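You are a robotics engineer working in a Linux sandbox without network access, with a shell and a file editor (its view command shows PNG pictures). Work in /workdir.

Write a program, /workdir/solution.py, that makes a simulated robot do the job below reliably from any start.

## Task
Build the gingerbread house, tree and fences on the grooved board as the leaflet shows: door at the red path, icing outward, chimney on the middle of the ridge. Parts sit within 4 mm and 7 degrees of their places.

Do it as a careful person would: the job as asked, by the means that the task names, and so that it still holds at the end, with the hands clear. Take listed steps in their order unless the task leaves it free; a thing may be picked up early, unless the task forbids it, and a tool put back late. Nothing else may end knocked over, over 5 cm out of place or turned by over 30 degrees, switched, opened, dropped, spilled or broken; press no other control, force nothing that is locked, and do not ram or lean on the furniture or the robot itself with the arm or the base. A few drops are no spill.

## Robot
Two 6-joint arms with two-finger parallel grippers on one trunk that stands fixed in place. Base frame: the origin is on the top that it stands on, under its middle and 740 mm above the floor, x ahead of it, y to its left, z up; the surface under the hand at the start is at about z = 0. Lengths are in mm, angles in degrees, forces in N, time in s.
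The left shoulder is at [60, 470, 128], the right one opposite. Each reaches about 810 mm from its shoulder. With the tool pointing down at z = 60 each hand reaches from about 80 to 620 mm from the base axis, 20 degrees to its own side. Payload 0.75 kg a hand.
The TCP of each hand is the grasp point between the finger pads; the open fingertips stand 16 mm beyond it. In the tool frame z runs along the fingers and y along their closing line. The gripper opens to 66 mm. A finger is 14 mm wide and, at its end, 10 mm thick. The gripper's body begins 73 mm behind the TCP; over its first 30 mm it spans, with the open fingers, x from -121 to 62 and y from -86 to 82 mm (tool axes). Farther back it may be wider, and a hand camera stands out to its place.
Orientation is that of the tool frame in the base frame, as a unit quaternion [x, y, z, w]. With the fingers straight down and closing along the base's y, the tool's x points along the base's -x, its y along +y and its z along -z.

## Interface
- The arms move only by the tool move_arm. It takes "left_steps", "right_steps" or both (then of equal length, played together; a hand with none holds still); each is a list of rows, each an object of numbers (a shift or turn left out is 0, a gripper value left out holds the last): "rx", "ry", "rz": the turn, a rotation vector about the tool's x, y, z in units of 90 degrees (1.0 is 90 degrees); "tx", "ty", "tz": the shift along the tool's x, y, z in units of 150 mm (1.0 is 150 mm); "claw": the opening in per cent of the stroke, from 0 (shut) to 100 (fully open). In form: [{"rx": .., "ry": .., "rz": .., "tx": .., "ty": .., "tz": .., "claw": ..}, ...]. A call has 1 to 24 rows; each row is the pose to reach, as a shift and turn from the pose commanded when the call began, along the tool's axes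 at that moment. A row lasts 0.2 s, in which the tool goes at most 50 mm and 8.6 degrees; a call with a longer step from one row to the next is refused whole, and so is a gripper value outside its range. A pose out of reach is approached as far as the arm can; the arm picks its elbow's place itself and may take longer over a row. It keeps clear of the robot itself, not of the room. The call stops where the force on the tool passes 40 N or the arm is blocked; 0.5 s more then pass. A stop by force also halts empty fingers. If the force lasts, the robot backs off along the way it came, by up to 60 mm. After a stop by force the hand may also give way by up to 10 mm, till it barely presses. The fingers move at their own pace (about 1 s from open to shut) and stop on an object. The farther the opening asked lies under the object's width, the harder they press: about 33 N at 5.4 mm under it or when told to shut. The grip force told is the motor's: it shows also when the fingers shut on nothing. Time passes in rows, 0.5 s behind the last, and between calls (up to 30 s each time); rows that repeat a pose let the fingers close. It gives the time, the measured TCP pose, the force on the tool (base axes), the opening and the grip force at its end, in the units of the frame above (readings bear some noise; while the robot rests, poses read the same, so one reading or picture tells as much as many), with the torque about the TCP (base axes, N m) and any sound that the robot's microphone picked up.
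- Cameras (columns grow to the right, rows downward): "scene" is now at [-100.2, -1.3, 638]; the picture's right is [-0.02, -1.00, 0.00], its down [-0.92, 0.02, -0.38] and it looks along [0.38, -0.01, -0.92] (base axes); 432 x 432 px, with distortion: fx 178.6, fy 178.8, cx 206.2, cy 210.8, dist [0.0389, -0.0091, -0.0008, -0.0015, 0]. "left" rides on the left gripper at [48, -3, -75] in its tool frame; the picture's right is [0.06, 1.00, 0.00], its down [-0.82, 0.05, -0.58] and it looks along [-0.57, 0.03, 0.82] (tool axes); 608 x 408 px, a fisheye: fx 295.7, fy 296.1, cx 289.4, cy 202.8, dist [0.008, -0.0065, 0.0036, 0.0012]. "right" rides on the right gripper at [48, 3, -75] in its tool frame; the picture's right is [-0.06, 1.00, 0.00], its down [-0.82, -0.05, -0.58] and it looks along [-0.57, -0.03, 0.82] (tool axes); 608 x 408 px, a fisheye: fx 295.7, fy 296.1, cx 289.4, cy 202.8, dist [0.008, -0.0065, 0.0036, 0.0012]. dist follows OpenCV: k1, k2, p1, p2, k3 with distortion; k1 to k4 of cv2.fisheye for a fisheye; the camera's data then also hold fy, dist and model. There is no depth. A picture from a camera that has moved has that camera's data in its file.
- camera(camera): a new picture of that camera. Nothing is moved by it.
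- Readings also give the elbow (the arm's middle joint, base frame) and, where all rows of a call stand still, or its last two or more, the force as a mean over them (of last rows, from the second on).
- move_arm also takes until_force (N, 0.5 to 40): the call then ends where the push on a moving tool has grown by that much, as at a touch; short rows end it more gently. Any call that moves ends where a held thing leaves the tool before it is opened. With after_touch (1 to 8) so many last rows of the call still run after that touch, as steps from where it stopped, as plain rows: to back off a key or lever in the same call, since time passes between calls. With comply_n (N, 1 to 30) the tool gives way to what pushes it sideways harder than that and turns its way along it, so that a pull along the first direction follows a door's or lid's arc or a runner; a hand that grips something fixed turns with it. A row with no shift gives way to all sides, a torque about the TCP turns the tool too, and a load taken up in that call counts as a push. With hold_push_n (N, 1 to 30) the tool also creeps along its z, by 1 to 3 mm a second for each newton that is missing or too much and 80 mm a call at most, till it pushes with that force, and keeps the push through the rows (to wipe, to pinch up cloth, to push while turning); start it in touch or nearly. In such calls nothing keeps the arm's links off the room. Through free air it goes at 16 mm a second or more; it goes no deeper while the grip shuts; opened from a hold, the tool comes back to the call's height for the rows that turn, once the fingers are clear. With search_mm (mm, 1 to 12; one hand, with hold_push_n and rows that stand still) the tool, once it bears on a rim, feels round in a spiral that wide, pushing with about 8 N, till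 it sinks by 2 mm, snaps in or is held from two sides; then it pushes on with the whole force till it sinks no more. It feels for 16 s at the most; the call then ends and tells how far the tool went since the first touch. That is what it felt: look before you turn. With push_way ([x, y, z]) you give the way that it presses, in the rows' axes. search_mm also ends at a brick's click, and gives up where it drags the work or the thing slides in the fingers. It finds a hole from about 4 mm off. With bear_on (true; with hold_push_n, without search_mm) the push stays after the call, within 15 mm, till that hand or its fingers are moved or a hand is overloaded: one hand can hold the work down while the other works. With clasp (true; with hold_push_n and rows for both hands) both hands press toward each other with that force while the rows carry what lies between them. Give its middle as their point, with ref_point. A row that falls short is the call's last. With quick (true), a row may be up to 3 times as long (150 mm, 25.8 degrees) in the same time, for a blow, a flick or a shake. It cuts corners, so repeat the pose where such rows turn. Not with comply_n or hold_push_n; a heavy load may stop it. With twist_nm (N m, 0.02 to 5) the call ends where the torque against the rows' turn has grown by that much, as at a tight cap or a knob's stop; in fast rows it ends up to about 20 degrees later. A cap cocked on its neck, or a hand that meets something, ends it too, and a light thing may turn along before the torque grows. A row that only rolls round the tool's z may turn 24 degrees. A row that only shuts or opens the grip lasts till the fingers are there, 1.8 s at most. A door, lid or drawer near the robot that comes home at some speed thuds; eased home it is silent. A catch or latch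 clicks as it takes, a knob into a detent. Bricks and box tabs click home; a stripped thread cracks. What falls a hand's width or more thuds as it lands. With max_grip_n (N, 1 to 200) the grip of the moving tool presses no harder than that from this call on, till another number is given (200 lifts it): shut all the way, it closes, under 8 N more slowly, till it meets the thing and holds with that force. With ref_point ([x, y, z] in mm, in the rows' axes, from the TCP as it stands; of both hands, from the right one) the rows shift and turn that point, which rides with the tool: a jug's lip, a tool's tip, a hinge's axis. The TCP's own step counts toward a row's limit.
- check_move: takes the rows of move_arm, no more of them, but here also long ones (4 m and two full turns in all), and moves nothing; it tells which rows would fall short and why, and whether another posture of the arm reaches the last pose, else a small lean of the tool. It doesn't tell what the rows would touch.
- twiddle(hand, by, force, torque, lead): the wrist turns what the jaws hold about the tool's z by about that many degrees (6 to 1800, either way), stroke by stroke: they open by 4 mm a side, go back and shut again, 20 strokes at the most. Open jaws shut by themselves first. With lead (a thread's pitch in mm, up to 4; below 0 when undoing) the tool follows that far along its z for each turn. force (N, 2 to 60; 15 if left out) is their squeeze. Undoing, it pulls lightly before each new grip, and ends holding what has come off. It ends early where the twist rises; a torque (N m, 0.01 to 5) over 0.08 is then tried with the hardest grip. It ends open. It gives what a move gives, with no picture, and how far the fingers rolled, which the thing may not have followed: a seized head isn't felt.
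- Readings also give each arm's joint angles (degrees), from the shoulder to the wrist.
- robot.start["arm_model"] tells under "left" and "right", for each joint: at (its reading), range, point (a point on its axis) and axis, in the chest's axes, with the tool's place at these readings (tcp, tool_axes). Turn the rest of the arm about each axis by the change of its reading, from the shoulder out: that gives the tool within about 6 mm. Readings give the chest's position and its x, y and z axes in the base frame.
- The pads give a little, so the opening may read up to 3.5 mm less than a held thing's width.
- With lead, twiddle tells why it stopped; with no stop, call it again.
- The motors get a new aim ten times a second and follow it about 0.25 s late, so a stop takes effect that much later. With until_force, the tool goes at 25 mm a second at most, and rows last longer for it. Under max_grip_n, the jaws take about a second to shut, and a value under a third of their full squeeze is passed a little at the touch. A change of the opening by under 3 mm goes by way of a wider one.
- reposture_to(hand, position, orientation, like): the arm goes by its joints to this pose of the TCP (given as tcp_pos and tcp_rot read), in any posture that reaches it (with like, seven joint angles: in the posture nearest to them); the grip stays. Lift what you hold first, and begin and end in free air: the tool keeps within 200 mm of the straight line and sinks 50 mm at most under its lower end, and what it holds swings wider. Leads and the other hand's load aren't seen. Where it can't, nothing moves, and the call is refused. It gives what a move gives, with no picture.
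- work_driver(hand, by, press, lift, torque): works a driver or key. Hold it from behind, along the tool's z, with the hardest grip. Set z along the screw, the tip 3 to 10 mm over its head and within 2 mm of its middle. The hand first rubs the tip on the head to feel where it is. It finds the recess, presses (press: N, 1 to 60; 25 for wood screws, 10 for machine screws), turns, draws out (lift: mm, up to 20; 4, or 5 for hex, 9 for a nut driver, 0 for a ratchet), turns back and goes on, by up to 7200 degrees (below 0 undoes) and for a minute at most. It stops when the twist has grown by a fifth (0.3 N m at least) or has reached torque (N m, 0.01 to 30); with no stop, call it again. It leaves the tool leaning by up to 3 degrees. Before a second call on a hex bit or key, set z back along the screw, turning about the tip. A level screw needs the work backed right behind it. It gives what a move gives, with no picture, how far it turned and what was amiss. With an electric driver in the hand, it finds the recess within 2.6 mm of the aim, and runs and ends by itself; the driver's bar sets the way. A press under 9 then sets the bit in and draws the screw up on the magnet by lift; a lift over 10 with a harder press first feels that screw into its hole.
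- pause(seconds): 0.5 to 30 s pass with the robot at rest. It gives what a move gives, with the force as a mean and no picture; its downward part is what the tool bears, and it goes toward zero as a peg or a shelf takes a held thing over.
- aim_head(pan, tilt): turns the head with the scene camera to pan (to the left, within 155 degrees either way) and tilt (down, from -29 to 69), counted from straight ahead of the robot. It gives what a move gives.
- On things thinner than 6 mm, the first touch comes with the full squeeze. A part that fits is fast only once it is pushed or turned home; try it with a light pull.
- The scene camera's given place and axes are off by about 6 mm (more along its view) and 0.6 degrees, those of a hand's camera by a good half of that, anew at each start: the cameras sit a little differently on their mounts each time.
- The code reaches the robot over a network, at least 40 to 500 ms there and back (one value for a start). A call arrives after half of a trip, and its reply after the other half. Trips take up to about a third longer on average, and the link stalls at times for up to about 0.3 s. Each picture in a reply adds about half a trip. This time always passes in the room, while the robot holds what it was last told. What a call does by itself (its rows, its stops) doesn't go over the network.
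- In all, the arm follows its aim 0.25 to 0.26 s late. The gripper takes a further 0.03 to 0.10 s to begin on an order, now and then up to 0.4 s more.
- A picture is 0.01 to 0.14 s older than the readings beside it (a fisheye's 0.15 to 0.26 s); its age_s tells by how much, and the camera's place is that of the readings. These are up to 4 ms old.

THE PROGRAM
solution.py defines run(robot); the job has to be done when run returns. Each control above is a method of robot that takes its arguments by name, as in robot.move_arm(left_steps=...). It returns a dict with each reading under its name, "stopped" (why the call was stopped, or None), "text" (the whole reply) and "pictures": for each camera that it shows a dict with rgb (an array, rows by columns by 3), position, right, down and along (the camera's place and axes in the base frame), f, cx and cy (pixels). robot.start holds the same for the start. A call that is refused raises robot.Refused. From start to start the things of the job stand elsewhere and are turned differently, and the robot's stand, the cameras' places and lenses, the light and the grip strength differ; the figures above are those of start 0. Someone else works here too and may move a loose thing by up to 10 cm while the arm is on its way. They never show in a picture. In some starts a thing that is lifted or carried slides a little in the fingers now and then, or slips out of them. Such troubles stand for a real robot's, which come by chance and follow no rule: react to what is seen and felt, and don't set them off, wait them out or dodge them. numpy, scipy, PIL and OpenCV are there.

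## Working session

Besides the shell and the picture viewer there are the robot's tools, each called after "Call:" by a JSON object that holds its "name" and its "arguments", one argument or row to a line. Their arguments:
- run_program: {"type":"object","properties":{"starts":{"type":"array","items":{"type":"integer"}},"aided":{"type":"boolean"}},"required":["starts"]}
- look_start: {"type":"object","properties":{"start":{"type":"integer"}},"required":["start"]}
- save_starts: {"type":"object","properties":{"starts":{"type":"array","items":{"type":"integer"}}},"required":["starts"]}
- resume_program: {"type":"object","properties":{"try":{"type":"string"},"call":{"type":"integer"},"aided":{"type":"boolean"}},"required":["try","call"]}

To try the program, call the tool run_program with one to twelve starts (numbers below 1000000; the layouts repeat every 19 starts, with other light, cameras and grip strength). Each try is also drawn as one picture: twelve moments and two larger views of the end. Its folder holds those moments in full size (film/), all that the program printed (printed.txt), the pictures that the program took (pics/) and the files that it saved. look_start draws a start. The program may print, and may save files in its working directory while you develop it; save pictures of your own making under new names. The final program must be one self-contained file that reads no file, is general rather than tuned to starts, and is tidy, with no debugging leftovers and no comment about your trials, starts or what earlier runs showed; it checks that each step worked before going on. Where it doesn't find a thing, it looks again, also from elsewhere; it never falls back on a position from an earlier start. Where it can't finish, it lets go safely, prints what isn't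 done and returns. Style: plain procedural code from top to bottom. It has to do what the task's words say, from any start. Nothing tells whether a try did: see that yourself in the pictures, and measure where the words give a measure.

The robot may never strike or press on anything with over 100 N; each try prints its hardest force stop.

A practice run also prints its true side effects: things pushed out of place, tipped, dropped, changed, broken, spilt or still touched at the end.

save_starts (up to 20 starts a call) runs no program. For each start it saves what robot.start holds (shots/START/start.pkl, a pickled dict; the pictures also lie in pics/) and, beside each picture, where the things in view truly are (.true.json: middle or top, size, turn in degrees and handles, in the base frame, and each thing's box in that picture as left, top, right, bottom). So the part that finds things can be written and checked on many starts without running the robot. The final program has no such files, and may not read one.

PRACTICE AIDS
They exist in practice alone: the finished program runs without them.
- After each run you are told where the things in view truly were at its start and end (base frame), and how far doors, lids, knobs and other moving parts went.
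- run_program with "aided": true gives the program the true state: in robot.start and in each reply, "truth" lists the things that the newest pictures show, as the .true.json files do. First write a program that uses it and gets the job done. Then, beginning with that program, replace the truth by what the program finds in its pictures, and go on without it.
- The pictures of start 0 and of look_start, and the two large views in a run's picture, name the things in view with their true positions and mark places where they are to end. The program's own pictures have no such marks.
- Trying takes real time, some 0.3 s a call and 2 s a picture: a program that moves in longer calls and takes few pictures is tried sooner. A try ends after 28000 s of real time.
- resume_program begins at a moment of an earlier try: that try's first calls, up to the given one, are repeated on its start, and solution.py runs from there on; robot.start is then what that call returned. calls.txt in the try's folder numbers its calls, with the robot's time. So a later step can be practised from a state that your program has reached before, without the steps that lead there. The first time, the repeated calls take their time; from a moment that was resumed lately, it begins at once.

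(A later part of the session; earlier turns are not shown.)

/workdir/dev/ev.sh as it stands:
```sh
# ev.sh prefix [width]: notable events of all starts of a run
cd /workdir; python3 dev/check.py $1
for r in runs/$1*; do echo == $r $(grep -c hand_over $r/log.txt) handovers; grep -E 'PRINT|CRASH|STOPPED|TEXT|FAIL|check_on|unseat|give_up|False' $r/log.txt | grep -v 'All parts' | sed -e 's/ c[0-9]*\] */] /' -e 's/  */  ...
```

Call:
{"name": "run_program", "arguments": {
  "starts": [102,104,105,107,109,110,111,113],
  "aided": true
}}

```text
start 102: the program ran to its end; ended at 1269 s after 578 calls; force stops 0; side effects: none; picture: runs/024_start102/film.png
truly, at the start (base frame, mm): grooved white board middle [277.0, -52.0, 10.0], turned 91.0 degrees; gingerbread gable with the door middle [330.0, 265.0, 76.0], turned -79.0 degrees; gingerbread gable with the window middle [385.0, 276.0, 76.0], turned -79.0 degrees; gingerbread side wall middle [220.0, 243.0, 34.0], turned -79.0 degrees; gingerbread roof panel middle [349.0, -300.0, 53.0], turned -89.0 degrees; gingerbread fence middle [248.0, -279.0, 31.0], turned -89.0 degrees; gingerbread side wall middle [275.0, 254.0, 34.0], turned -79.0 degrees; gingerbread roof panel middle [411.0, -299.0, 53.0], turned -89.0 degrees; gingerbread fence middle [249.0, -379.0, 31.0], turned -89.0 degrees; lower half of the tree middle [298.0, -278.0, 41.0], turned -89.0 degrees; upper half of the tree middle [299.0, -378.0, 53.0], turned -89.0 degrees; gingerbread chimney middle [388.0, -463.0, 27.0], turned -21.0 degrees; wall rack middle [303.0, 259.0, 9.0], turned -79.0 degrees; green staff t-shirt middle [557.0, 93.0, 44.0]; roof rack middle [333.0, -328.0, 9.0], turned -89.0 degrees; gingerbread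 house leaflet middle [581.0, -294.0, 133.0], turned -86.0 degrees
truly, at the end (base frame, mm): grooved white board middle [277.0, -52.0, 10.0], turned 91.0 degrees; gingerbread gable with the door middle [298.0, -91.0, 76.0], turned 91.0 degrees; gingerbread gable with the window middle [208.0, -92.0, 76.0], turned -89.0 degrees; gingerbread side wall middle [252.0, -50.0, 48.0], turned -179.0 degrees; gingerbread roof panel middle [256.0, -133.0, 114.0], turned 1.0 degrees; gingerbread fence middle [354.0, -150.0, 31.0], turned 91.0 degrees; gingerbread side wall middle [254.0, -133.0, 48.0], turned 1.0 degrees; gingerbread roof panel middle [254.0, -51.0, 114.0], turned -179.0 degrees; gingerbread fence middle [353.0, -31.0, 31.0], turned 91.0 degrees; lower half of the tree middle [240.0, 41.0, 41.0], turned 90.0 degrees; upper half of the tree middle [241.0, 41.0, 63.0], turned -180.0 degrees; gingerbread chimney middle [255.0, -92.0, 162.0], turned 91.0 degrees; roof rack middle [333.0, -328.0, 9.0], turned -89.0 degrees; wall rack middle [302.0, 259.0, 9.0], turned -79.0 degrees; gingerbread house leaflet middle [581.0, -294.0, 133.0], turned -86.0 degrees
All parts are in their places.

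start 104: the program ran to its end; ended at 1053 s after 485 calls; force stops 0; side effects: none; picture: runs/024_start104/film.png
truly, at the start (base frame, mm): grooved white board middle [232.0, -8.0, 10.0], turned -71.0 degrees; gingerbread gable with the door middle [295.0, 291.0, 76.0], turned -86.0 degrees; gingerbread gable with the window middle [351.0, 294.0, 76.0], turned -86.0 degrees; gingerbread side wall middle [184.0, 283.0, 34.0], turned -86.0 degrees; gingerbread roof panel middle [287.0, -262.0, 53.0], turned -90.0 degrees; gingerbread fence middle [186.0, -240.0, 31.0], turned -90.0 degrees; gingerbread side wall middle [239.0, 287.0, 34.0], turned -86.0 degrees; gingerbread roof panel middle [349.0, -262.0, 53.0], turned -90.0 degrees; gingerbread fence middle [186.0, -340.0, 31.0], turned -90.0 degrees; lower half of the tree middle [236.0, -240.0, 41.0], turned -90.0 degrees; upper half of the tree middle [236.0, -340.0, 53.0], turned -90.0 degrees; gingerbread chimney middle [393.0, -426.0, 27.0], turned 76.0 degrees; wall rack middle [267.0, 289.0, 9.0], turned -86.0 degrees; green staff t-shirt middle [507.0, 143.0, 44.0]; roof rack middle [270.0, -290.0, 9.0], turned -90.0 degrees; gingerbread house leaflet middle [549.0, -302.0, 133.0], turned -92.0 degrees
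truly, at the end (base frame, mm): grooved white board middle [232.0, -8.0, 10.0], turned -71.0 degrees; gingerbread gable with the door middle [201.0, 23.0, 76.0], turned -71.0 degrees; gingerbread gable with the window middle [286.0, 52.0, 76.0], turned 109.0 degrees; gingerbread side wall middle [257.0, -2.0, 48.0], turned 19.0 degrees; gingerbread roof panel middle [232.0, 77.0, 114.0], turned -161.0 degrees; gingerbread fence middle [128.0, 62.0, 31.0], turned -71.0 degrees; gingerbread side wall middle [230.0, 77.0, 48.0], turned -161.0 degrees; gingerbread roof panel middle [257.0, -1.0, 114.0], turned 19.0 degrees; gingerbread fence middle [167.0, -52.0, 31.0], turned -71.0 degrees; lower half of the tree middle [296.0, -84.0, 41.0], turned -71.0 degrees; upper half of the tree middle [296.0, -84.0, 63.0], turned -161.0 degrees; gingerbread chimney middle [244.0, 38.0, 162.0], turned 109.0 degrees; wall rack middle [265.0, 290.0, 9.0], turned -87.0 degrees; roof rack middle [270.0, -290.0, 9.0], turned -91.0 degrees; gingerbread house leaflet middle [549.0, -302.0, 133.0], turned -92.0 degrees; green staff t-shirt middle [507.0, 143.0, 44.0]
All parts are in their places.

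start 105: the program ran to its end; ended at 1089 s after 533 calls; force stops 0; side effects: none; picture: runs/024_start105/film.png
truly, at the start (base frame, mm): grooved white board middle [235.0, -15.0, 10.0], turned 17.0 degrees; gingerbread gable with the door middle [285.0, 293.0, 76.0], turned -71.0 degrees; gingerbread gable with the window middle [338.0, 311.0, 76.0], turned -71.0 degrees; gingerbread side wall middle [179.0, 257.0, 34.0], turned -71.0 degrees; gingerbread roof panel middle [296.0, -267.0, 53.0], turned -91.0 degrees; gingerbread fence middle [196.0, -243.0, 31.0], turned -91.0 degrees; gingerbread side wall middle [232.0, 275.0, 34.0], turned -71.0 degrees; gingerbread roof panel middle [358.0, -268.0, 53.0], turned -91.0 degrees; gingerbread fence middle [194.0, -343.0, 31.0], turned -91.0 degrees; lower half of the tree middle [246.0, -244.0, 41.0], turned -91.0 degrees; upper half of the tree middle [244.0, -344.0, 53.0], turned -91.0 degrees; gingerbread chimney middle [363.0, -438.0, 12.0], turned 24.0 degrees; green staff t-shirt middle [507.0, 143.0, 44.0]; wall rack middle [258.0, 284.0, 9.0], turned -71.0 degrees; gingerbread house leaflet middle [528.0, -270.0, 133.0], turned -94.0 degrees; roof rack middle [279.0, -295.0, 9.0], turned -91.0 degrees
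truly, at the end (base frame, mm): grooved white board middle [235.0, -15.0, 10.0], turned 17.0 degrees; gingerbread gable with the door middle [204.0, -47.0, 76.0], turned 17.0 degrees; gingerbread gable with the window middle [177.0, 39.0, 76.0], turned -163.0 degrees; gingerbread side wall middle [230.0, 9.0, 48.0], turned 108.0 degrees; gingerbread roof panel middle [151.0, -16.0, 114.0], turned -73.0 degrees; gingerbread fence middle [163.0, -117.0, 31.0], turned 18.0 degrees; gingerbread side wall middle [150.0, -16.0, 48.0], turned -73.0 degrees; gingerbread roof panel middle [229.0, 9.0, 114.0], turned 107.0 degrees; gingerbread fence middle [277.0, -81.0, 31.0], turned 17.0 degrees; lower half of the tree middle [313.0, 47.0, 41.0], turned 17.0 degrees; upper half of the tree middle [314.0, 47.0, 63.0], turned 107.0 degrees; gingerbread chimney middle [190.0, -4.0, 162.0], turned -163.0 degrees; roof rack middle [277.0, -295.0, 9.0], turned -91.0 degrees; wall rack middle [258.0, 284.0, 9.0], turned -71.0 degrees; gingerbread house leaflet middle [528.0, -270.0, 133.0], turned -94.0 degrees; green staff t-shirt middle [507.0, 143.0, 44.0]
All parts are in their places.

start 107: the program ran to its end; ended at 1362 s after 587 calls; force stops 0; side effects: none; picture: runs/024_start107/film.png
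truly, at the start (base frame, mm): grooved white board middle [253.0, -63.0, 10.0], turned -71.0 degrees; gingerbread gable with the door middle [337.0, 230.0, 76.0], turned -96.0 degrees; gingerbread gable with the window middle [392.0, 225.0, 76.0], turned -96.0 degrees; gingerbread side wall middle [225.0, 241.0, 34.0], turned -96.0 degrees; gingerbread roof panel middle [349.0, -319.0, 53.0], turned -93.0 degrees; gingerbread fence middle [249.0, -292.0, 31.0], turned -93.0 degrees; gingerbread side wall middle [281.0, 235.0, 34.0], turned -96.0 degrees; gingerbread roof panel middle [410.0, -322.0, 53.0], turned -93.0 degrees; gingerbread fence middle [244.0, -392.0, 31.0], turned -93.0 degrees; lower half of the tree middle [299.0, -295.0, 41.0], turned -93.0 degrees; upper half of the tree middle [294.0, -394.0, 53.0], turned -93.0 degrees; gingerbread chimney middle [339.0, -497.0, 27.0], turned -97.0 degrees; wall rack middle [309.0, 233.0, 9.0], turned -96.0 degrees; green staff t-shirt middle [557.0, 93.0, 44.0]; roof rack middle [330.0, -346.0, 9.0], turned -93.0 degrees; gingerbread house leaflet middle [568.0, -363.0, 133.0], turned -90.0 degrees
truly, at the end (base frame, mm): grooved white board middle [253.0, -63.0, 10.0], turned -71.0 degrees; gingerbread gable with the door middle [221.0, -31.0, 76.0], turned -71.0 degrees; gingerbread gable with the window middle [307.0, -2.0, 76.0], turned 109.0 degrees; gingerbread side wall middle [278.0, -56.0, 48.0], turned 18.0 degrees; gingerbread roof panel middle [251.0, 22.0, 114.0], turned -161.0 degrees; gingerbread fence middle [149.0, 8.0, 31.0], turned -71.0 degrees; gingerbread side wall middle [251.0, 23.0, 48.0], turned -161.0 degrees; gingerbread roof panel middle [277.0, -55.0, 114.0], turned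 19.0 degrees; gingerbread fence middle [188.0, -106.0, 31.0], turned -71.0 degrees; lower half of the tree middle [316.0, -140.0, 41.0], turned -72.0 degrees; upper half of the tree middle [316.0, -140.0, 63.0], turned 18.0 degrees; gingerbread chimney middle [264.0, -17.0, 162.0], turned 109.0 degrees; roof rack middle [330.0, -346.0, 9.0], turned -93.0 degrees; wall rack middle [308.0, 233.0, 9.0], turned -95.0 degrees; gingerbread house leaflet middle [568.0, -363.0, 133.0], turned -90.0 degrees
Not done: door gable, window gable

start 109: the program ran to its end; ended at 1301 s after 543 calls; force stops 0; side effects: none; picture: runs/024_start109/film.png
truly, at the start (base frame, mm): grooved white board middle [334.0, -37.0, 10.0], turned 8.0 degrees; gingerbread gable with the door middle [388.0, 268.0, 76.0], turned -72.0 degrees; gingerbread gable with the window middle [441.0, 285.0, 76.0], turned -72.0 degrees; gingerbread side wall middle [281.0, 233.0, 34.0], turned -72.0 degrees; gingerbread roof panel middle [387.0, -262.0, 53.0], turned -90.0 degrees; gingerbread fence middle [286.0, -240.0, 31.0], turned -90.0 degrees; gingerbread side wall middle [335.0, 250.0, 34.0], turned -72.0 degrees; gingerbread roof panel middle [449.0, -262.0, 53.0], turned -90.0 degrees; gingerbread fence middle [286.0, -340.0, 31.0], turned -90.0 degrees; lower half of the tree middle [336.0, -240.0, 41.0], turned -90.0 degrees; upper half of the tree middle [336.0, -340.0, 53.0], turned -90.0 degrees; gingerbread chimney middle [457.0, -444.0, 27.0], turned -43.0 degrees; wall rack middle [361.0, 259.0, 9.0], turned -72.0 degrees; roof rack middle [370.0, -290.0, 9.0], turned -90.0 degrees; gingerbread house leaflet middle [639.0, -247.0, 133.0], turned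 -88.0 degrees; green staff t-shirt middle [607.0, 143.0, 44.0]
truly, at the end (base frame, mm): grooved white board middle [334.0, -37.0, 10.0], turned 7.0 degrees; gingerbread gable with the door middle [297.0, -62.0, 76.0], turned 7.0 degrees; gingerbread gable with the window middle [285.0, 27.0, 76.0], turned -173.0 degrees; gingerbread side wall middle [333.0, -13.0, 48.0], turned 97.0 degrees; gingerbread roof panel middle [251.0, -23.0, 114.0], turned -83.0 degrees; gingerbread fence middle [245.0, -125.0, 31.0], turned 8.0 degrees; gingerbread side wall middle [249.0, -24.0, 48.0], turned -82.0 degrees; gingerbread roof panel middle [332.0, -14.0, 114.0], turned 97.0 degrees; gingerbread fence middle [365.0, -110.0, 31.0], turned 7.0 degrees; lower half of the tree middle [422.0, 10.0, 41.0], turned 7.0 degrees; upper half of the tree middle [422.0, 10.0, 63.0], turned 96.0 degrees; gingerbread chimney middle [291.0, -18.0, 162.0], turned -173.0 degrees; roof rack middle [370.0, -290.0, 9.0], turned -90.0 degrees; wall rack middle [361.0, 259.0, 9.0], turned -72.0 degrees
Not done: lower tree

start 110: the program ran to its end; ended at 1169 s after 473 calls; force stops 0; side effects: none; picture: runs/024_start110/film.png
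truly, at the start (base frame, mm): grooved white board middle [271.0, -13.0, 10.0], turned -84.0 degrees; gingerbread gable with the door middle [290.0, 269.0, 76.0], turned -86.0 degrees; gingerbread gable with the window middle [345.0, 273.0, 76.0], turned -86.0 degrees; gingerbread side wall middle [178.0, 261.0, 34.0], turned -86.0 degrees; gingerbread roof panel middle [289.0, -270.0, 53.0], turned -91.0 degrees; gingerbread fence middle [188.0, -247.0, 31.0], turned -91.0 degrees; gingerbread side wall middle [234.0, 265.0, 34.0], turned -86.0 degrees; gingerbread roof panel middle [351.0, -271.0, 53.0], turned -91.0 degrees; gingerbread fence middle [187.0, -347.0, 31.0], turned -91.0 degrees; lower half of the tree middle [238.0, -248.0, 41.0], turned -91.0 degrees; upper half of the tree middle [237.0, -348.0, 53.0], turned -91.0 degrees; gingerbread chimney middle [418.0, -375.0, 27.0], turned -85.0 degrees; green staff t-shirt middle [507.0, 143.0, 44.0]; wall rack middle [262.0, 267.0, 9.0], turned -86.0 degrees; roof rack middle [271.0, -298.0, 9.0], turned -91.0 degrees; gingerbread house leaflet middle [549.0, -293.0, 133.0], turned -91.0 degrees
truly, at the end (base frame, mm): grooved white board middle [271.0, -13.0, 10.0], turned -84.0 degrees; gingerbread gable with the door middle [247.0, 25.0, 76.0], turned -84.0 degrees; gingerbread gable with the window middle [337.0, 35.0, 76.0], turned 96.0 degrees; gingerbread side wall middle [297.0, -12.0, 48.0], turned 6.0 degrees; gingerbread roof panel middle [288.0, 71.0, 114.0], turned -174.0 degrees; gingerbread fence middle [185.0, 79.0, 31.0], turned -83.0 degrees; gingerbread side wall middle [288.0, 71.0, 48.0], turned -174.0 degrees; gingerbread roof panel middle [297.0, -11.0, 114.0], turned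 6.0 degrees; gingerbread fence middle [198.0, -41.0, 31.0], turned -84.0 degrees; lower half of the tree middle [316.0, -101.0, 41.0], turned -84.0 degrees; upper half of the tree middle [317.0, -101.0, 63.0], turned 5.0 degrees; gingerbread chimney middle [294.0, 30.0, 162.0], turned -84.0 degrees; roof rack middle [270.0, -298.0, 9.0], turned -90.0 degrees; wall rack middle [262.0, 267.0, 9.0], turned -86.0 degrees; gingerbread house leaflet middle [549.0, -293.0, 133.0], turned -91.0 degrees; green staff t-shirt middle [507.0, 143.0, 44.0]
All parts are in their places.

start 111: the program ran to its end; ended at 1260 s after 608 calls; force stops 0; side effects: none; picture: runs/024_start111/film.png
truly, at the start (base frame, mm): grooved white board middle [297.0, -57.0, 10.0], turned -64.0 degrees; gingerbread gable with the door middle [337.0, 220.0, 76.0], turned -92.0 degrees; gingerbread gable with the window middle [393.0, 218.0, 76.0], turned -92.0 degrees; gingerbread side wall middle [225.0, 225.0, 34.0], turned -92.0 degrees; gingerbread roof panel middle [337.0, -312.0, 53.0], turned -90.0 degrees; gingerbread fence middle [236.0, -290.0, 31.0], turned -90.0 degrees; gingerbread side wall middle [281.0, 222.0, 34.0], turned -92.0 degrees; gingerbread roof panel middle [399.0, -312.0, 53.0], turned -90.0 degrees; gingerbread fence middle [236.0, -390.0, 31.0], turned -90.0 degrees; lower half of the tree middle [286.0, -290.0, 41.0], turned -90.0 degrees; upper half of the tree middle [286.0, -390.0, 53.0], turned -90.0 degrees; gingerbread chimney middle [483.0, -355.0, 27.0], turned -95.0 degrees; wall rack middle [309.0, 221.0, 9.0], turned -92.0 degrees; green staff t-shirt middle [557.0, 93.0, 44.0]; roof rack middle [320.0, -340.0,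 9.0], turned -90.0 degrees; gingerbread house leaflet middle [605.0, -325.0, 133.0], turned -90.0 degrees
truly, at the end (base frame, mm): grooved white board middle [297.0, -57.0, 10.0], turned -64.0 degrees; gingerbread gable with the door middle [261.0, -29.0, 76.0], turned -64.0 degrees; gingerbread gable with the window middle [342.0, 11.0, 76.0], turned 116.0 degrees; gingerbread side wall middle [321.0, -47.0, 48.0], turned 26.0 degrees; gingerbread roof panel middle [283.0, 27.0, 114.0], turned -154.0 degrees; gingerbread fence middle [185.0, -1.0, 31.0], turned -63.0 degrees; gingerbread side wall middle [283.0, 28.0, 48.0], turned -154.0 degrees; gingerbread roof panel middle [320.0, -46.0, 114.0], turned 26.0 degrees; gingerbread fence middle [238.0, -108.0, 31.0], turned -63.0 degrees; lower half of the tree middle [370.0, -124.0, 41.0], turned -63.0 degrees; upper half of the tree middle [370.0, -124.0, 63.0], turned 28.0 degrees; gingerbread chimney middle [303.0, -9.0, 162.0], turned -64.0 degrees; roof rack middle [316.0, -340.0, 9.0], turned -90.0 degrees; wall rack middle [309.0, 221.0, 9.0], turned -92.0 degrees; gingerbread house leaflet middle [605.0, -325.0, 133.0], turned -90.0 degrees
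All parts are in their places.

start 113: the program ran to its end; ended at 635 s after 195 calls; force stops 0; side effects: none; picture: runs/024_start113/film.png
truly, at the start (base frame, mm): grooved white board middle [248.0, -14.0, 10.0], turned -172.0 degrees; gingerbread gable with the door middle [291.0, 211.0, 76.0], turned -94.0 degrees; gingerbread gable with the window middle [347.0, 206.0, 76.0], turned -94.0 degrees; gingerbread side wall middle [179.0, 219.0, 34.0], turned -94.0 degrees; gingerbread roof panel middle [291.0, -285.0, 53.0], turned -92.0 degrees; gingerbread fence middle [191.0, -258.0, 31.0], turned -92.0 degrees; gingerbread side wall middle [235.0, 215.0, 34.0], turned -94.0 degrees; gingerbread roof panel middle [353.0, -287.0, 53.0], turned -92.0 degrees; gingerbread fence middle [186.0, -358.0, 31.0], turned -92.0 degrees; lower half of the tree middle [241.0, -261.0, 41.0], turned -92.0 degrees; upper half of the tree middle [236.0, -361.0, 53.0], turned -92.0 degrees; gingerbread chimney middle [288.0, -472.0, 27.0], turned 39.0 degrees; wall rack middle [263.0, 213.0, 9.0], turned -94.0 degrees; green staff t-shirt middle [507.0, 93.0, 44.0]; roof rack middle [273.0, -312.0, 9.0], turned -92.0 degrees; gingerbread house leaflet middle [524.0, -297.0, 133.0], turned -89.0 degrees
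truly, at the end (base frame, mm): grooved white board middle [248.0, -14.0, 10.0], turned -172.0 degrees; gingerbread gable with the door middle [285.0, 11.0, 76.0], turned -172.0 degrees; gingerbread gable with the window middle [297.0, -78.0, 76.0], turned 8.0 degrees; gingerbread side wall middle [179.0, 219.0, 34.0], turned -94.0 degrees; gingerbread roof panel middle [291.0, -285.0, 53.0], turned -92.0 degrees; gingerbread fence middle [191.0, -258.0, 31.0], turned -92.0 degrees; gingerbread side wall middle [313.0, 259.0, 22.0], turned -5.0 degrees; gingerbread roof panel middle [353.0, -287.0, 53.0], turned -92.0 degrees; gingerbread fence middle [186.0, -358.0, 31.0], turned -92.0 degrees; lower half of the tree middle [241.0, -261.0, 41.0], turned -92.0 degrees; upper half of the tree middle [236.0, -361.0, 53.0], turned -92.0 degrees; gingerbread chimney middle [288.0, -472.0, 27.0], turned 39.0 degrees; roof rack middle [273.0, -312.0, 9.0], turned -92.0 degrees; gingerbread house leaflet middle [524.0, -297.0, 133.0], turned -89.0 degrees; wall rack middle [263.0, 213.0, 9.0], turned -94.0 degrees
Not done: first wall, second wall, first roof, second roof, chimney, lower tree, upper tree, first fence, second fence
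```

```bash
cd /workdir; python3 dev/check.py 024 | cut -c1-260; sh dev/ev.sh 024 200 14
```

```text
024_start102 [577 t1268 c262] 0.9/0 1.4/0 1.5/0 0.4/0 2.7/1 2.1/1 2.4/0 1.7/1 1.7/2 1.2/0 0.8/0 troubles 0
024_start104 [484 t1052 c231] 1.1/0 1.2/1 1.3/0 0.8/0 2.8/1 1.1/1 1.4/0 1.0/1 1.0/2 0.8/0 0.8/0 troubles 0
024_start105 [532 t1088 c237] 1.9/1 1.5/1 1.2/0 0.6/1 1.6/1 0.6/1 1.4/0 1.7/0 2.1/0 1.5/1 1.2/0 troubles 0
024_start107 [586 t1362 c277] 0.9/0 1.1/0 1.1/1 1.0/1 0.9/1 1.1/1 0.5/0 1.4/1 1.4/1 1.4/0 1.0/0 troubles 0
024_start109 [542 t1301 c287] 0.7/0 1.1/0 1.9/1 1.1/0 1.2/1 2.0/1 1.0/0 1.4/1 1.4/2 1.2/1 2.0/0 troubles 1
024_start110 [472 t1168 c241] 0.6/0 1.2/1 0.7/1 1.0/0 1.0/1 1.2/1 2.4/0 0.6/0 1.6/1 0.8/1 0.8/0 troubles 0
024_start111 [607 t1260 c257] 1.1/0 1.5/0 0.6/0 1.1/0 1.0/1 1.2/1 1.6/0 1.3/1 1.3/2 0.8/1 0.9/1 troubles 0
024_start113 [194 t634 c211] 0.7/0 0.7/0 - - - - - - - - - troubles 7
024_start102 [577 t1268 c262] 0.9/0 1.4/0 1.5/0 0.4/0 2.7/1 2.1/1 2.4/0 1.7/1 1.7/2 1.2/0 0.8/0 troubles 0
024_start104 [484 t1052 c231] 1.1/0 1.2/1 1.3/0 0.8/0 2.8/1 1.1/1 1.4/0 1.0/1 1.0/2 0.8/0 0.8/0 troubles 0
024_start105 [532 t1088 c237] 1.9/1 1.5/1 1.2/0 0.6/1 1.6/1 0.6/1 1.4/0 1.7/0 2.1/0 1.5/1 1.2/0 troubles 0
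024_start107 [586 t1362 c277] 0.9/0 1.1/0 1.1/1 1.0/1 0.9/1 1.1/1 0.5/0 1.4/1 1.4/1 1.4/0 1.0/0 troubles 0
024_start109 [542 t1301 c287] 0.7/0 1.1/0 1.9/1 1.1/0 1.2/1 2.0/1 1.0/0 1.4/1 1.4/2 1.2/1 2.0/0 troubles 1
024_start110 [472 t1168 c241] 0.6/0 1.2/1 0.7/1 1.0/0 1.0/1 1.2/1 2.4/0 0.6/0 1.6/1 0.8/1 0.8/0 troubles 0
024_start111 [607 t1260 c257] 1.1/0 1.5/0 0.6/0 1.1/0 1.0/1 1.2/1 1.6/0 1.3/1 1.3/2 0.8/1 0.9/1 troubles 0
024_start113 [194 t634 c211] 0.7/0 0.7/0 - - - - - - - - - troubles 7
== runs/024_start102 3 handovers
[369 t842] sink right chimney -> False [-0.3 -1.9 2.1 0. -0.1 0.1] rocks 0
[380 t854] sink right chimney -> False [-0.7 0.4 2.9 0.4 -0.1 0.2] rocks 0
[391 t866] sink right chimney -> False [-0.6 -0.1 2.6 -0.3 -0.1 0.2] rocks 0
[403 t879] sink right chimney -> False [-0.6 -0. 2.8 -0.1 0.1 0.1] rocks 0
[449 t982] sink right lower tree -> False [ 0.9 -0.3 1.5 0. -0.1 0.1] rocks 2
== runs/024_start104 0 handovers
[320 t726] sink right chimney -> False [-0.2 -1.9 1.5 0.1 -0.8 -0.6] rocks 0
[331 t738] sink right chimney -> False [-0.2 -1.4 1.3 0.3 -0.4 -0.7] rocks 0
== runs/024_start105 0 handovers
[137 t373] sink left window gable -> False [ 3. 3.2 -1.3 -0.1 -0.4 -1.1] rocks 2
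[158 t400] sink left window gable -> False [-0.2 3.5 -1.1 -0.1 -0. -0.4] rocks 2
[445 t916] sink right upper tree -> False [ 1.6 -1.8 2.7 -0.3 -0.5 0.1] rocks 2
== runs/024_start107 3 handovers
[565 t1270] unseat door gable
[565 t1270] unseat window gable
[565 t1270] check_on door gable
[567 t1281] check_on window gable
[576 t1318] unseat door gable
[576 t1318] check_on door gable
[585 t1352] unseat door gable
[586 t1362] PRINT Not done: door gable, window gable
== runs/024_start109 0 handovers
[125 t387] sink left window gable -> False [-1.4 2. -1.6 -0.1 0.1 0.1] rocks 2
[136 t405] sink left window gable -> False [-1.2 1.8 -1.1 -0.7 0.4 -0. ] rocks 2
[149 t426] sink left window gable -> False [-0.2 3.4 -1.1 -0.6 0.2 0.1] rocks 2
[183 t493] fit#37 FAIL x14 l+r fiwa 33/101 bo 149/152 doga 98/131 wiga 142/156 | board spot[-0.7 -1.5 0.6 -0.2 -0. -0.3] right[ 2.1 -0.4 -1.9 -0. -0. -0.2] grip[-1. -0.4 0.6 0.1 0.9 -0.1]
[183 t493] PRINT the pictures don't show the first wall where it should be best_fit < best_fit < observe < place
[525 t1228] unseat lower tree
[525 t1228] check_on lower tree
[540 t1287] unseat lower tree
[542 t1301] PRINT Not done: lower tree
== runs/024_start110 0 handovers
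[247 t657] sink right first roof -> False [-0.4 -1.4 1.5 -0.4 0.1 -0.1] rocks 0
[458 t1118] sink right second fence -> False [-0.8 0.3 1.5 0.1 0.3 -0.1] rocks 2
== runs/024_start111 3 handovers
[171 t427] sink left first wall -> False [-0.1 0.8 1.4 0.3 0. -0. ] rocks 2
[263 t633] sink right second wall -> False [ 2.8 0.5 28.7 0.5 -0.7 -0. ] rocks 2
[286 t675] sink right second wall -> False [ 3.6 -0.1 27.2 0.4 -0.9 -0. ] rocks 2
[309 t716] sink right second wall -> False [ 3.8 -0.1 27.3 0.5 -0.9 0.1] rocks 2
[338 t766] sink right second wall -> False [ 1.2 0.5 2. 0.1 -0.4 0.2] rocks 2
== runs/024_start113 3 handovers
[148 t471] PRINT a pose is out of the left arm's reach reach_for < place
[161 t520] STOPPED stopped in row 8 (left hand): the held thing left the tool; the commanded pose is now the measured one | t: 520.1 left_tcp_pos: [304.2, 265.9, 303.7] left_tcp_rot: [0.052, 0.99, -0.
[161 t520] PRINT the left arm was stopped: stopped in row 8 (left hand): the held thing left the tool; the commanded pose is now the measured one send < follow < glide < travel < hand_over
[171 t551] PRINT the first wall is lost likely_places < survey < places < find
[178 t578] PRINT the first wall is lost likely_places < survey < places < find
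[185 t605] PRINT the first wall is lost likely_places < survey < places < find
[192 t632] PRINT the first wall is lost likely_places < survey < places < find
[192 t632] PRINT giving up after 6 attempts persist < run
[192 t632] give_up 
[194 t634] PRINT Not done: first wall, second wall, first roof, second roof, chimney, lower tree, upper tree, first fence, second fence
```

```bash
cd /workdir; grep -n "first wall" runs/024_start113/log.txt | head -3; awk 'NR>=75' runs/024_start113/log.txt | cut -c1-230 | head -90
```

```text
108:[133 t420 c129]   plan_carry first wall -> left cost 2.6 goal tcp [-4.6  0.  56.7] z [-0.2  0.  -1. ]
109:[133 t420 c129] pick left first wall
110:[137 t436 c130]   fit#32 OK x1 l fiwa 101/102 wara 130/130 sewa 40/40 | wall rack spot[-1.8  1.1 -0.3 -0.  -0.2  0.1] first wall[-0.  -0.  -0.1  0.1  0.  -0. ]
[82 t312 c108]     settle 0.8 in 1
[84 t314 c108]   sink left door gable -> True [ 0.4 -0.5 -4.3 -0.6 -0.1 -0.2] rocks 0
[86 t319 c108]   sink left door gable -> True [-0.4  1.2 -0.8  0.3  0.  -0.1] rocks 0
[88 t319 c108]   fit#23 OK x1 l+r doga 114/140 bo 389/420 | board spot[ 0.1 -0.  -0.9 -0.  -0.1 -0. ] right[ 0.6 -0.3  0.8 -0.   0.   0.1] grip[ 0.2  0.1 -0.2 -0.1 -0.   0.1]
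[88 t319 c108]   misplacement door gable 0.7 mm 0.3 deg [-0.2  0.9 -0.4  0.3  0.  -0.2] drift [0. 0. 0.]
[88 t319 c108] let_go left door gable
[90 t322 c108]   set_opening left -> 26.0 reads 26.7
[93 t325 c109]   fit#24 OK x1 r+l doga 163/204 bo 394/433 | board spot[-0.4 -1.2  3.5 -0.1  0.3 -0.2] door gable[ 0.1 -0.2  0.1  0.  -0.1  0.1] left[-0.7 -1.2 -3.9  0.1  0.3  0.2]
[93 t325 c109]   misplacement door gable 0.5 mm 0.3 deg [-0.1  0.6 -0.3  0.3 -0.1 -0.1] drift [0. 0. 0.]
[93 t325 c109]   plan_carry window gable -> left cost 3.1 goal tcp [-30.    0.   42.7] z [ 0.5  0.  -0.9]
[93 t325 c109] pick left window gable
[98 t345 c112]   fit#25 OK x1 l wiga 75/76 wara 71/74 fiwa 72/81 sewa 84/86 | wall rack spot[ 0.2 -1.7 -0.   0.1 -0.1 -0.2] window gable[ 0.  -0.   0.  -0.   0.   0.1]
[100 t348 c112]   fit#26 OK x1 l wiga 80/90 wara 68/69 fiwa 21/23 sewa 60/64 | wall rack spot[ 1.   0.4  0.3  0.1 -0.2  0.2] window gable[ 0.3 -0.1  0.1 -0.1  0.   0.1]
[102 t354 c112]     settle 0.8 in 1
[103 t355 c112]   set_opening left -> 0.0 reads 7.2
[104 t358 c112]   plan_carry window gable -> left cost 1.8 goal tcp [-29.7   0.   43.2] z [ 0.5  0.  -0.9]
[104 t358 c112] place left window gable
[107 t378 c126]   viewpoints right board -> [(1.68, 12.5), (1.61, 14.0)]
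[108 t387 c126]   watch_place left window gable -> 2
[110 t387 c126]   fit#27 OK x1 l+r wiga 129/140 bo 366/412 doga 133/144 | board spot[ 0.3  3.1 -0.5  0.3 -0.1  0.3] right[-4.7 -2.1 -2.   0.   0.2 -0.3] grip[ 0.3 -0.   0.   0.1 -0.2  0.3]
[113 t391 c127]   fit#28 OK x1 l+r wiga 138/167 bo 199/236 doga 167/181 | board spot[-0.1 -1.4 -1.1 -0.1 -0.1 -0.1] right[-0.6  0.1 -0.8 -0.1  0.4  0.3] grip[-0.2  0.2 -0.6 -0.4  0.1 -0.1]
[114 t394 c127]     settle 1.8 in 1
[115 t396 c127]     settle 1.3 in 1
[117 t396 c127]   fit#29 OK x1 l+r wiga 150/164 bo 142/149 doga 182/195 | board spot[-0.   0.2 -1.1 -0.1 -0.2 -0.1] right[-0.4 -0.3  0.5 -0.  -0.  -0. ] grip[ 0.  -0.2  0.2  0.5 -0.1  0. ]
[122 t405 c127]     settle 0.8 in 5
[124 t408 c127]   sink left window gable -> True [-0.  -0.1 -5.1  0.7  0.1  0. ] rocks 0
[126 t412 c128]   sink left window gable -> True [ 0.3 -0.7 -0.2 -0.   0.2 -0.1] rocks 0
[128 t412 c128]   fit#30 OK x1 l+r wiga 80/85 bo 116/119 doga 164/175 | board spot[ 0.   0.  -1.  -0.1 -0.2  0.1] right[-0.4 -0.2 -0.1 -0.   0.1 -0.1] grip[-0.1 -0.1  0.1 -0.1 -0.3  0.1]
[128 t412 c128]   misplacement window gable 1.0 mm 0.3 deg [ 0.6 -0.7 -0.2  0.1 -0.1 -0.3] drift [0. 0. 0.]
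[128 t412 c128] let_go left window gable
[130 t416 c128]   set_opening left -> 26.0 reads 25.7
[133 t420 c128]   fit#31 OK x1 r+l wiga 148/154 bo 205/217 doga 167/173 | board spot[-1.4 -3.3 -1.3  0.4  0.  -0.4] window gable[-0.1  0.2 -0.2 -0.4 -0.3 -0.3] left[ 2.1 -3.4 -0.6 -0.2  0.1  0.5]
[133 t420 c128]   misplacement window gable 0.4 mm 0.8 deg [ 0.6 -0.6 -0.4 -0.4 -0.4 -0.6] drift [0. 0. 0.]
[133 t420 c129]   plan_carry first wall -> left cost 2.6 goal tcp [-4.6  0.  56.7] z [-0.2  0.  -1. ]
[133 t420 c129] pick left first wall
[137 t436 c130]   fit#32 OK x1 l fiwa 101/102 wara 130/130 sewa 40/40 | wall rack spot[-1.8  1.1 -0.3 -0.  -0.2  0.1] first wall[-0.  -0.  -0.1  0.1  0.  -0. ]
[139 t438 c130]   fit#33 OK x1 l fiwa 96/102 wara 56/56 sewa 43/49 | wall rack spot[ 0.4 -0.  -0.5 -0.  -0.1  0.1] first wall[-0.1 -0.  -0.1  0.2  0.  -0.1]
[141 t443 c130]   set_opening left -> 0.0 reads 6.3
[142 t446 c130]   plan_carry first wall -> left cost 1.7 goal tcp [-3.7  0.  57.7] z [-0.2  0.  -1. ]
[142 t446 c130] place left first wall
[145 t458 c135]   viewpoints right board -> []
[145 t458 c139]   viewpoints right board -> [(2.26, 9.7), (2.63, 11.5), (2.95, 11.4)]
[146 t471 c139]   watch_place left first wall -> 2
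[148 t471 c140]   fit#34 OK x2 l+r fiwa 106/118 bo 223/230 doga 144/161 wiga 148/179 | board spot[ 1.4  3.6 -0.6  0.1 -0.1  0.3] right[ 0.5 -1.   1.3  0.1 -0.5  0.1] grip[-2.9 -0.4 10.2 -0.3  6.6  0.6]
[148 t471 c140] TROUBLE in place left first wall : a pose is out of the left arm's reach
[148 t471 c140] PRINT a pose is out of the left arm's reach reach_for < place < carry_on < carry_on < build_in < persist
[148 t471 c140] recover first wall
[149 t474 c140]   set_opening left -> 0.0 reads 6.3
[149 t474 c140] retreat right
[150 t475 c140] retreat left
[154 t487 c152]   survey  -> board [250. -15.] -171 roof rack [ 272. -315.] -91 wall rack [261. 212.] -93 leaflet [ 534. -302.] -86 heap [507. 101.] 4 chimney [ 289. -476.] 40
[154 t487 c152] check_grip left first wall
[154 t487 c152]   viewpoints right left -> [(3.35, 10.7), (3.27, 12.2), (3.38, 11.8)]
[157 t504 c152]   fit#35 OK x1 r+l fiwa 164/178 | left[-2.  -0.   0.6 -0.1 -0.   0.1] grip[-4.5  0.2  0.6 -0.3 -0.  -0.2]
[157 t504 c152] find board
[157 t504 c152] look_closely board
[157 t504 c152]   viewpoints right eye -> [(0.58, 2.8), (0.61, 2.9), (0.63, 2.8)]
[159 t510 c155]   fit#36 OK x1 r bo 155/166 doga 69/89 wiga 91/92 | board spot[-0.5 -0.2  0.4  0.1  0.6 -0. ]
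[159 t510 c155]   plan_carry first wall -> left cost 2.6 relay tcp [-10.6   0.3  69.5] z [-0.1 -0.  -1. ]
[159 t510 c155] hand_over left first wall
[161 t520 c156] STOPPED stopped in row 8 (left hand): the held thing left the tool; the commanded pose is now the measured one | t: 520.1 left_tcp_pos: [304.2, 265.9, 303.7] left_tcp_rot: [0.052, 0.99, -0.132, -0.004] left_ft_forc
[161 t520 c156] TROUBLE in hand_over left first wall : the left arm was stopped: stopped in row 8 (left hand): the held thing left the tool; the commanded pose is now the measured one
[161 t520 c156] PRINT the left arm was stopped: stopped in row 8 (left hand): the held thing left the tool; the commanded pose is now the measured one send < follow < glide < travel < hand_over < carry_on < carry_on < build_in < p
[161 t520 c156] recover first wall
[162 t521 c156]   set_opening left -> 0.0 reads 0.0
[163 t522 c156]   set_opening left -> 8.0 reads 8.2
[163 t522 c156] retreat left
[164 t524 c156] retreat right
[167 t527 c167]   survey  -> board [249. -15.] -171 roof rack [ 272. -315.] -91 wall rack [261. 212.] -93 leaflet [ 532. -302.] -88 heap [507. 101.] 5 chimney [ 289. -476.] 40
[167 t527 c167] find board
[167 t527 c167] look_closely board
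[167 t527 c167]   viewpoints right eye -> [(0.6, 3.6), (0.64, 3.5), (0.84, 3.3)]
[169 t544 c169]   fit#37 OK x1 r bo 196/224 doga 108/113 wiga 23/24 | board spot[-0.5 -0.4 -0.4 -0.1 -0.2 -0. ]
[169 t544 c169] find first wall
[171 t551 c169] TROUBLE in survey  : the first wall is lost
[171 t551 c169] PRINT the first wall is lost likely_places < survey < places < find < carry_on < carry_on < build_in < persist
[171 t551 c169] recover first wall
[171 t551 c169] retreat left
[172 t552 c169] retreat right
[174 t553 c181]   survey  -> board [249. -15.] -171 roof rack [ 272. -315.] -91 wall rack [261. 212.] -93 leaflet [ 532. -302.] -88 heap [507. 101.] 4 chimney [ 289. -476.] 40
[174 t553 c181] find board
[174 t553 c181] look_closely board
[174 t553 c181]   viewpoints right eye -> [(0.45, 3.9), (0.6, 3.6), (0.62, 4.4)]
[176 t570 c183]   fit#38 OK x1 r bo 193/206 doga 68/89 wiga 32/35 | board spot[ 0.1  0.5  0.2  0.2  0.2 -0.2]
[176 t570 c183] find first wall
[178 t578 c183] TROUBLE in survey  : the first wall is lost
[178 t578 c183] PRINT the first wall is lost likely_places < survey < places < find < carry_on < carry_on < build_in < persist
[178 t578 c183] recover first wall
[178 t578 c183] retreat left
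[179 t580 c183] retreat right
```

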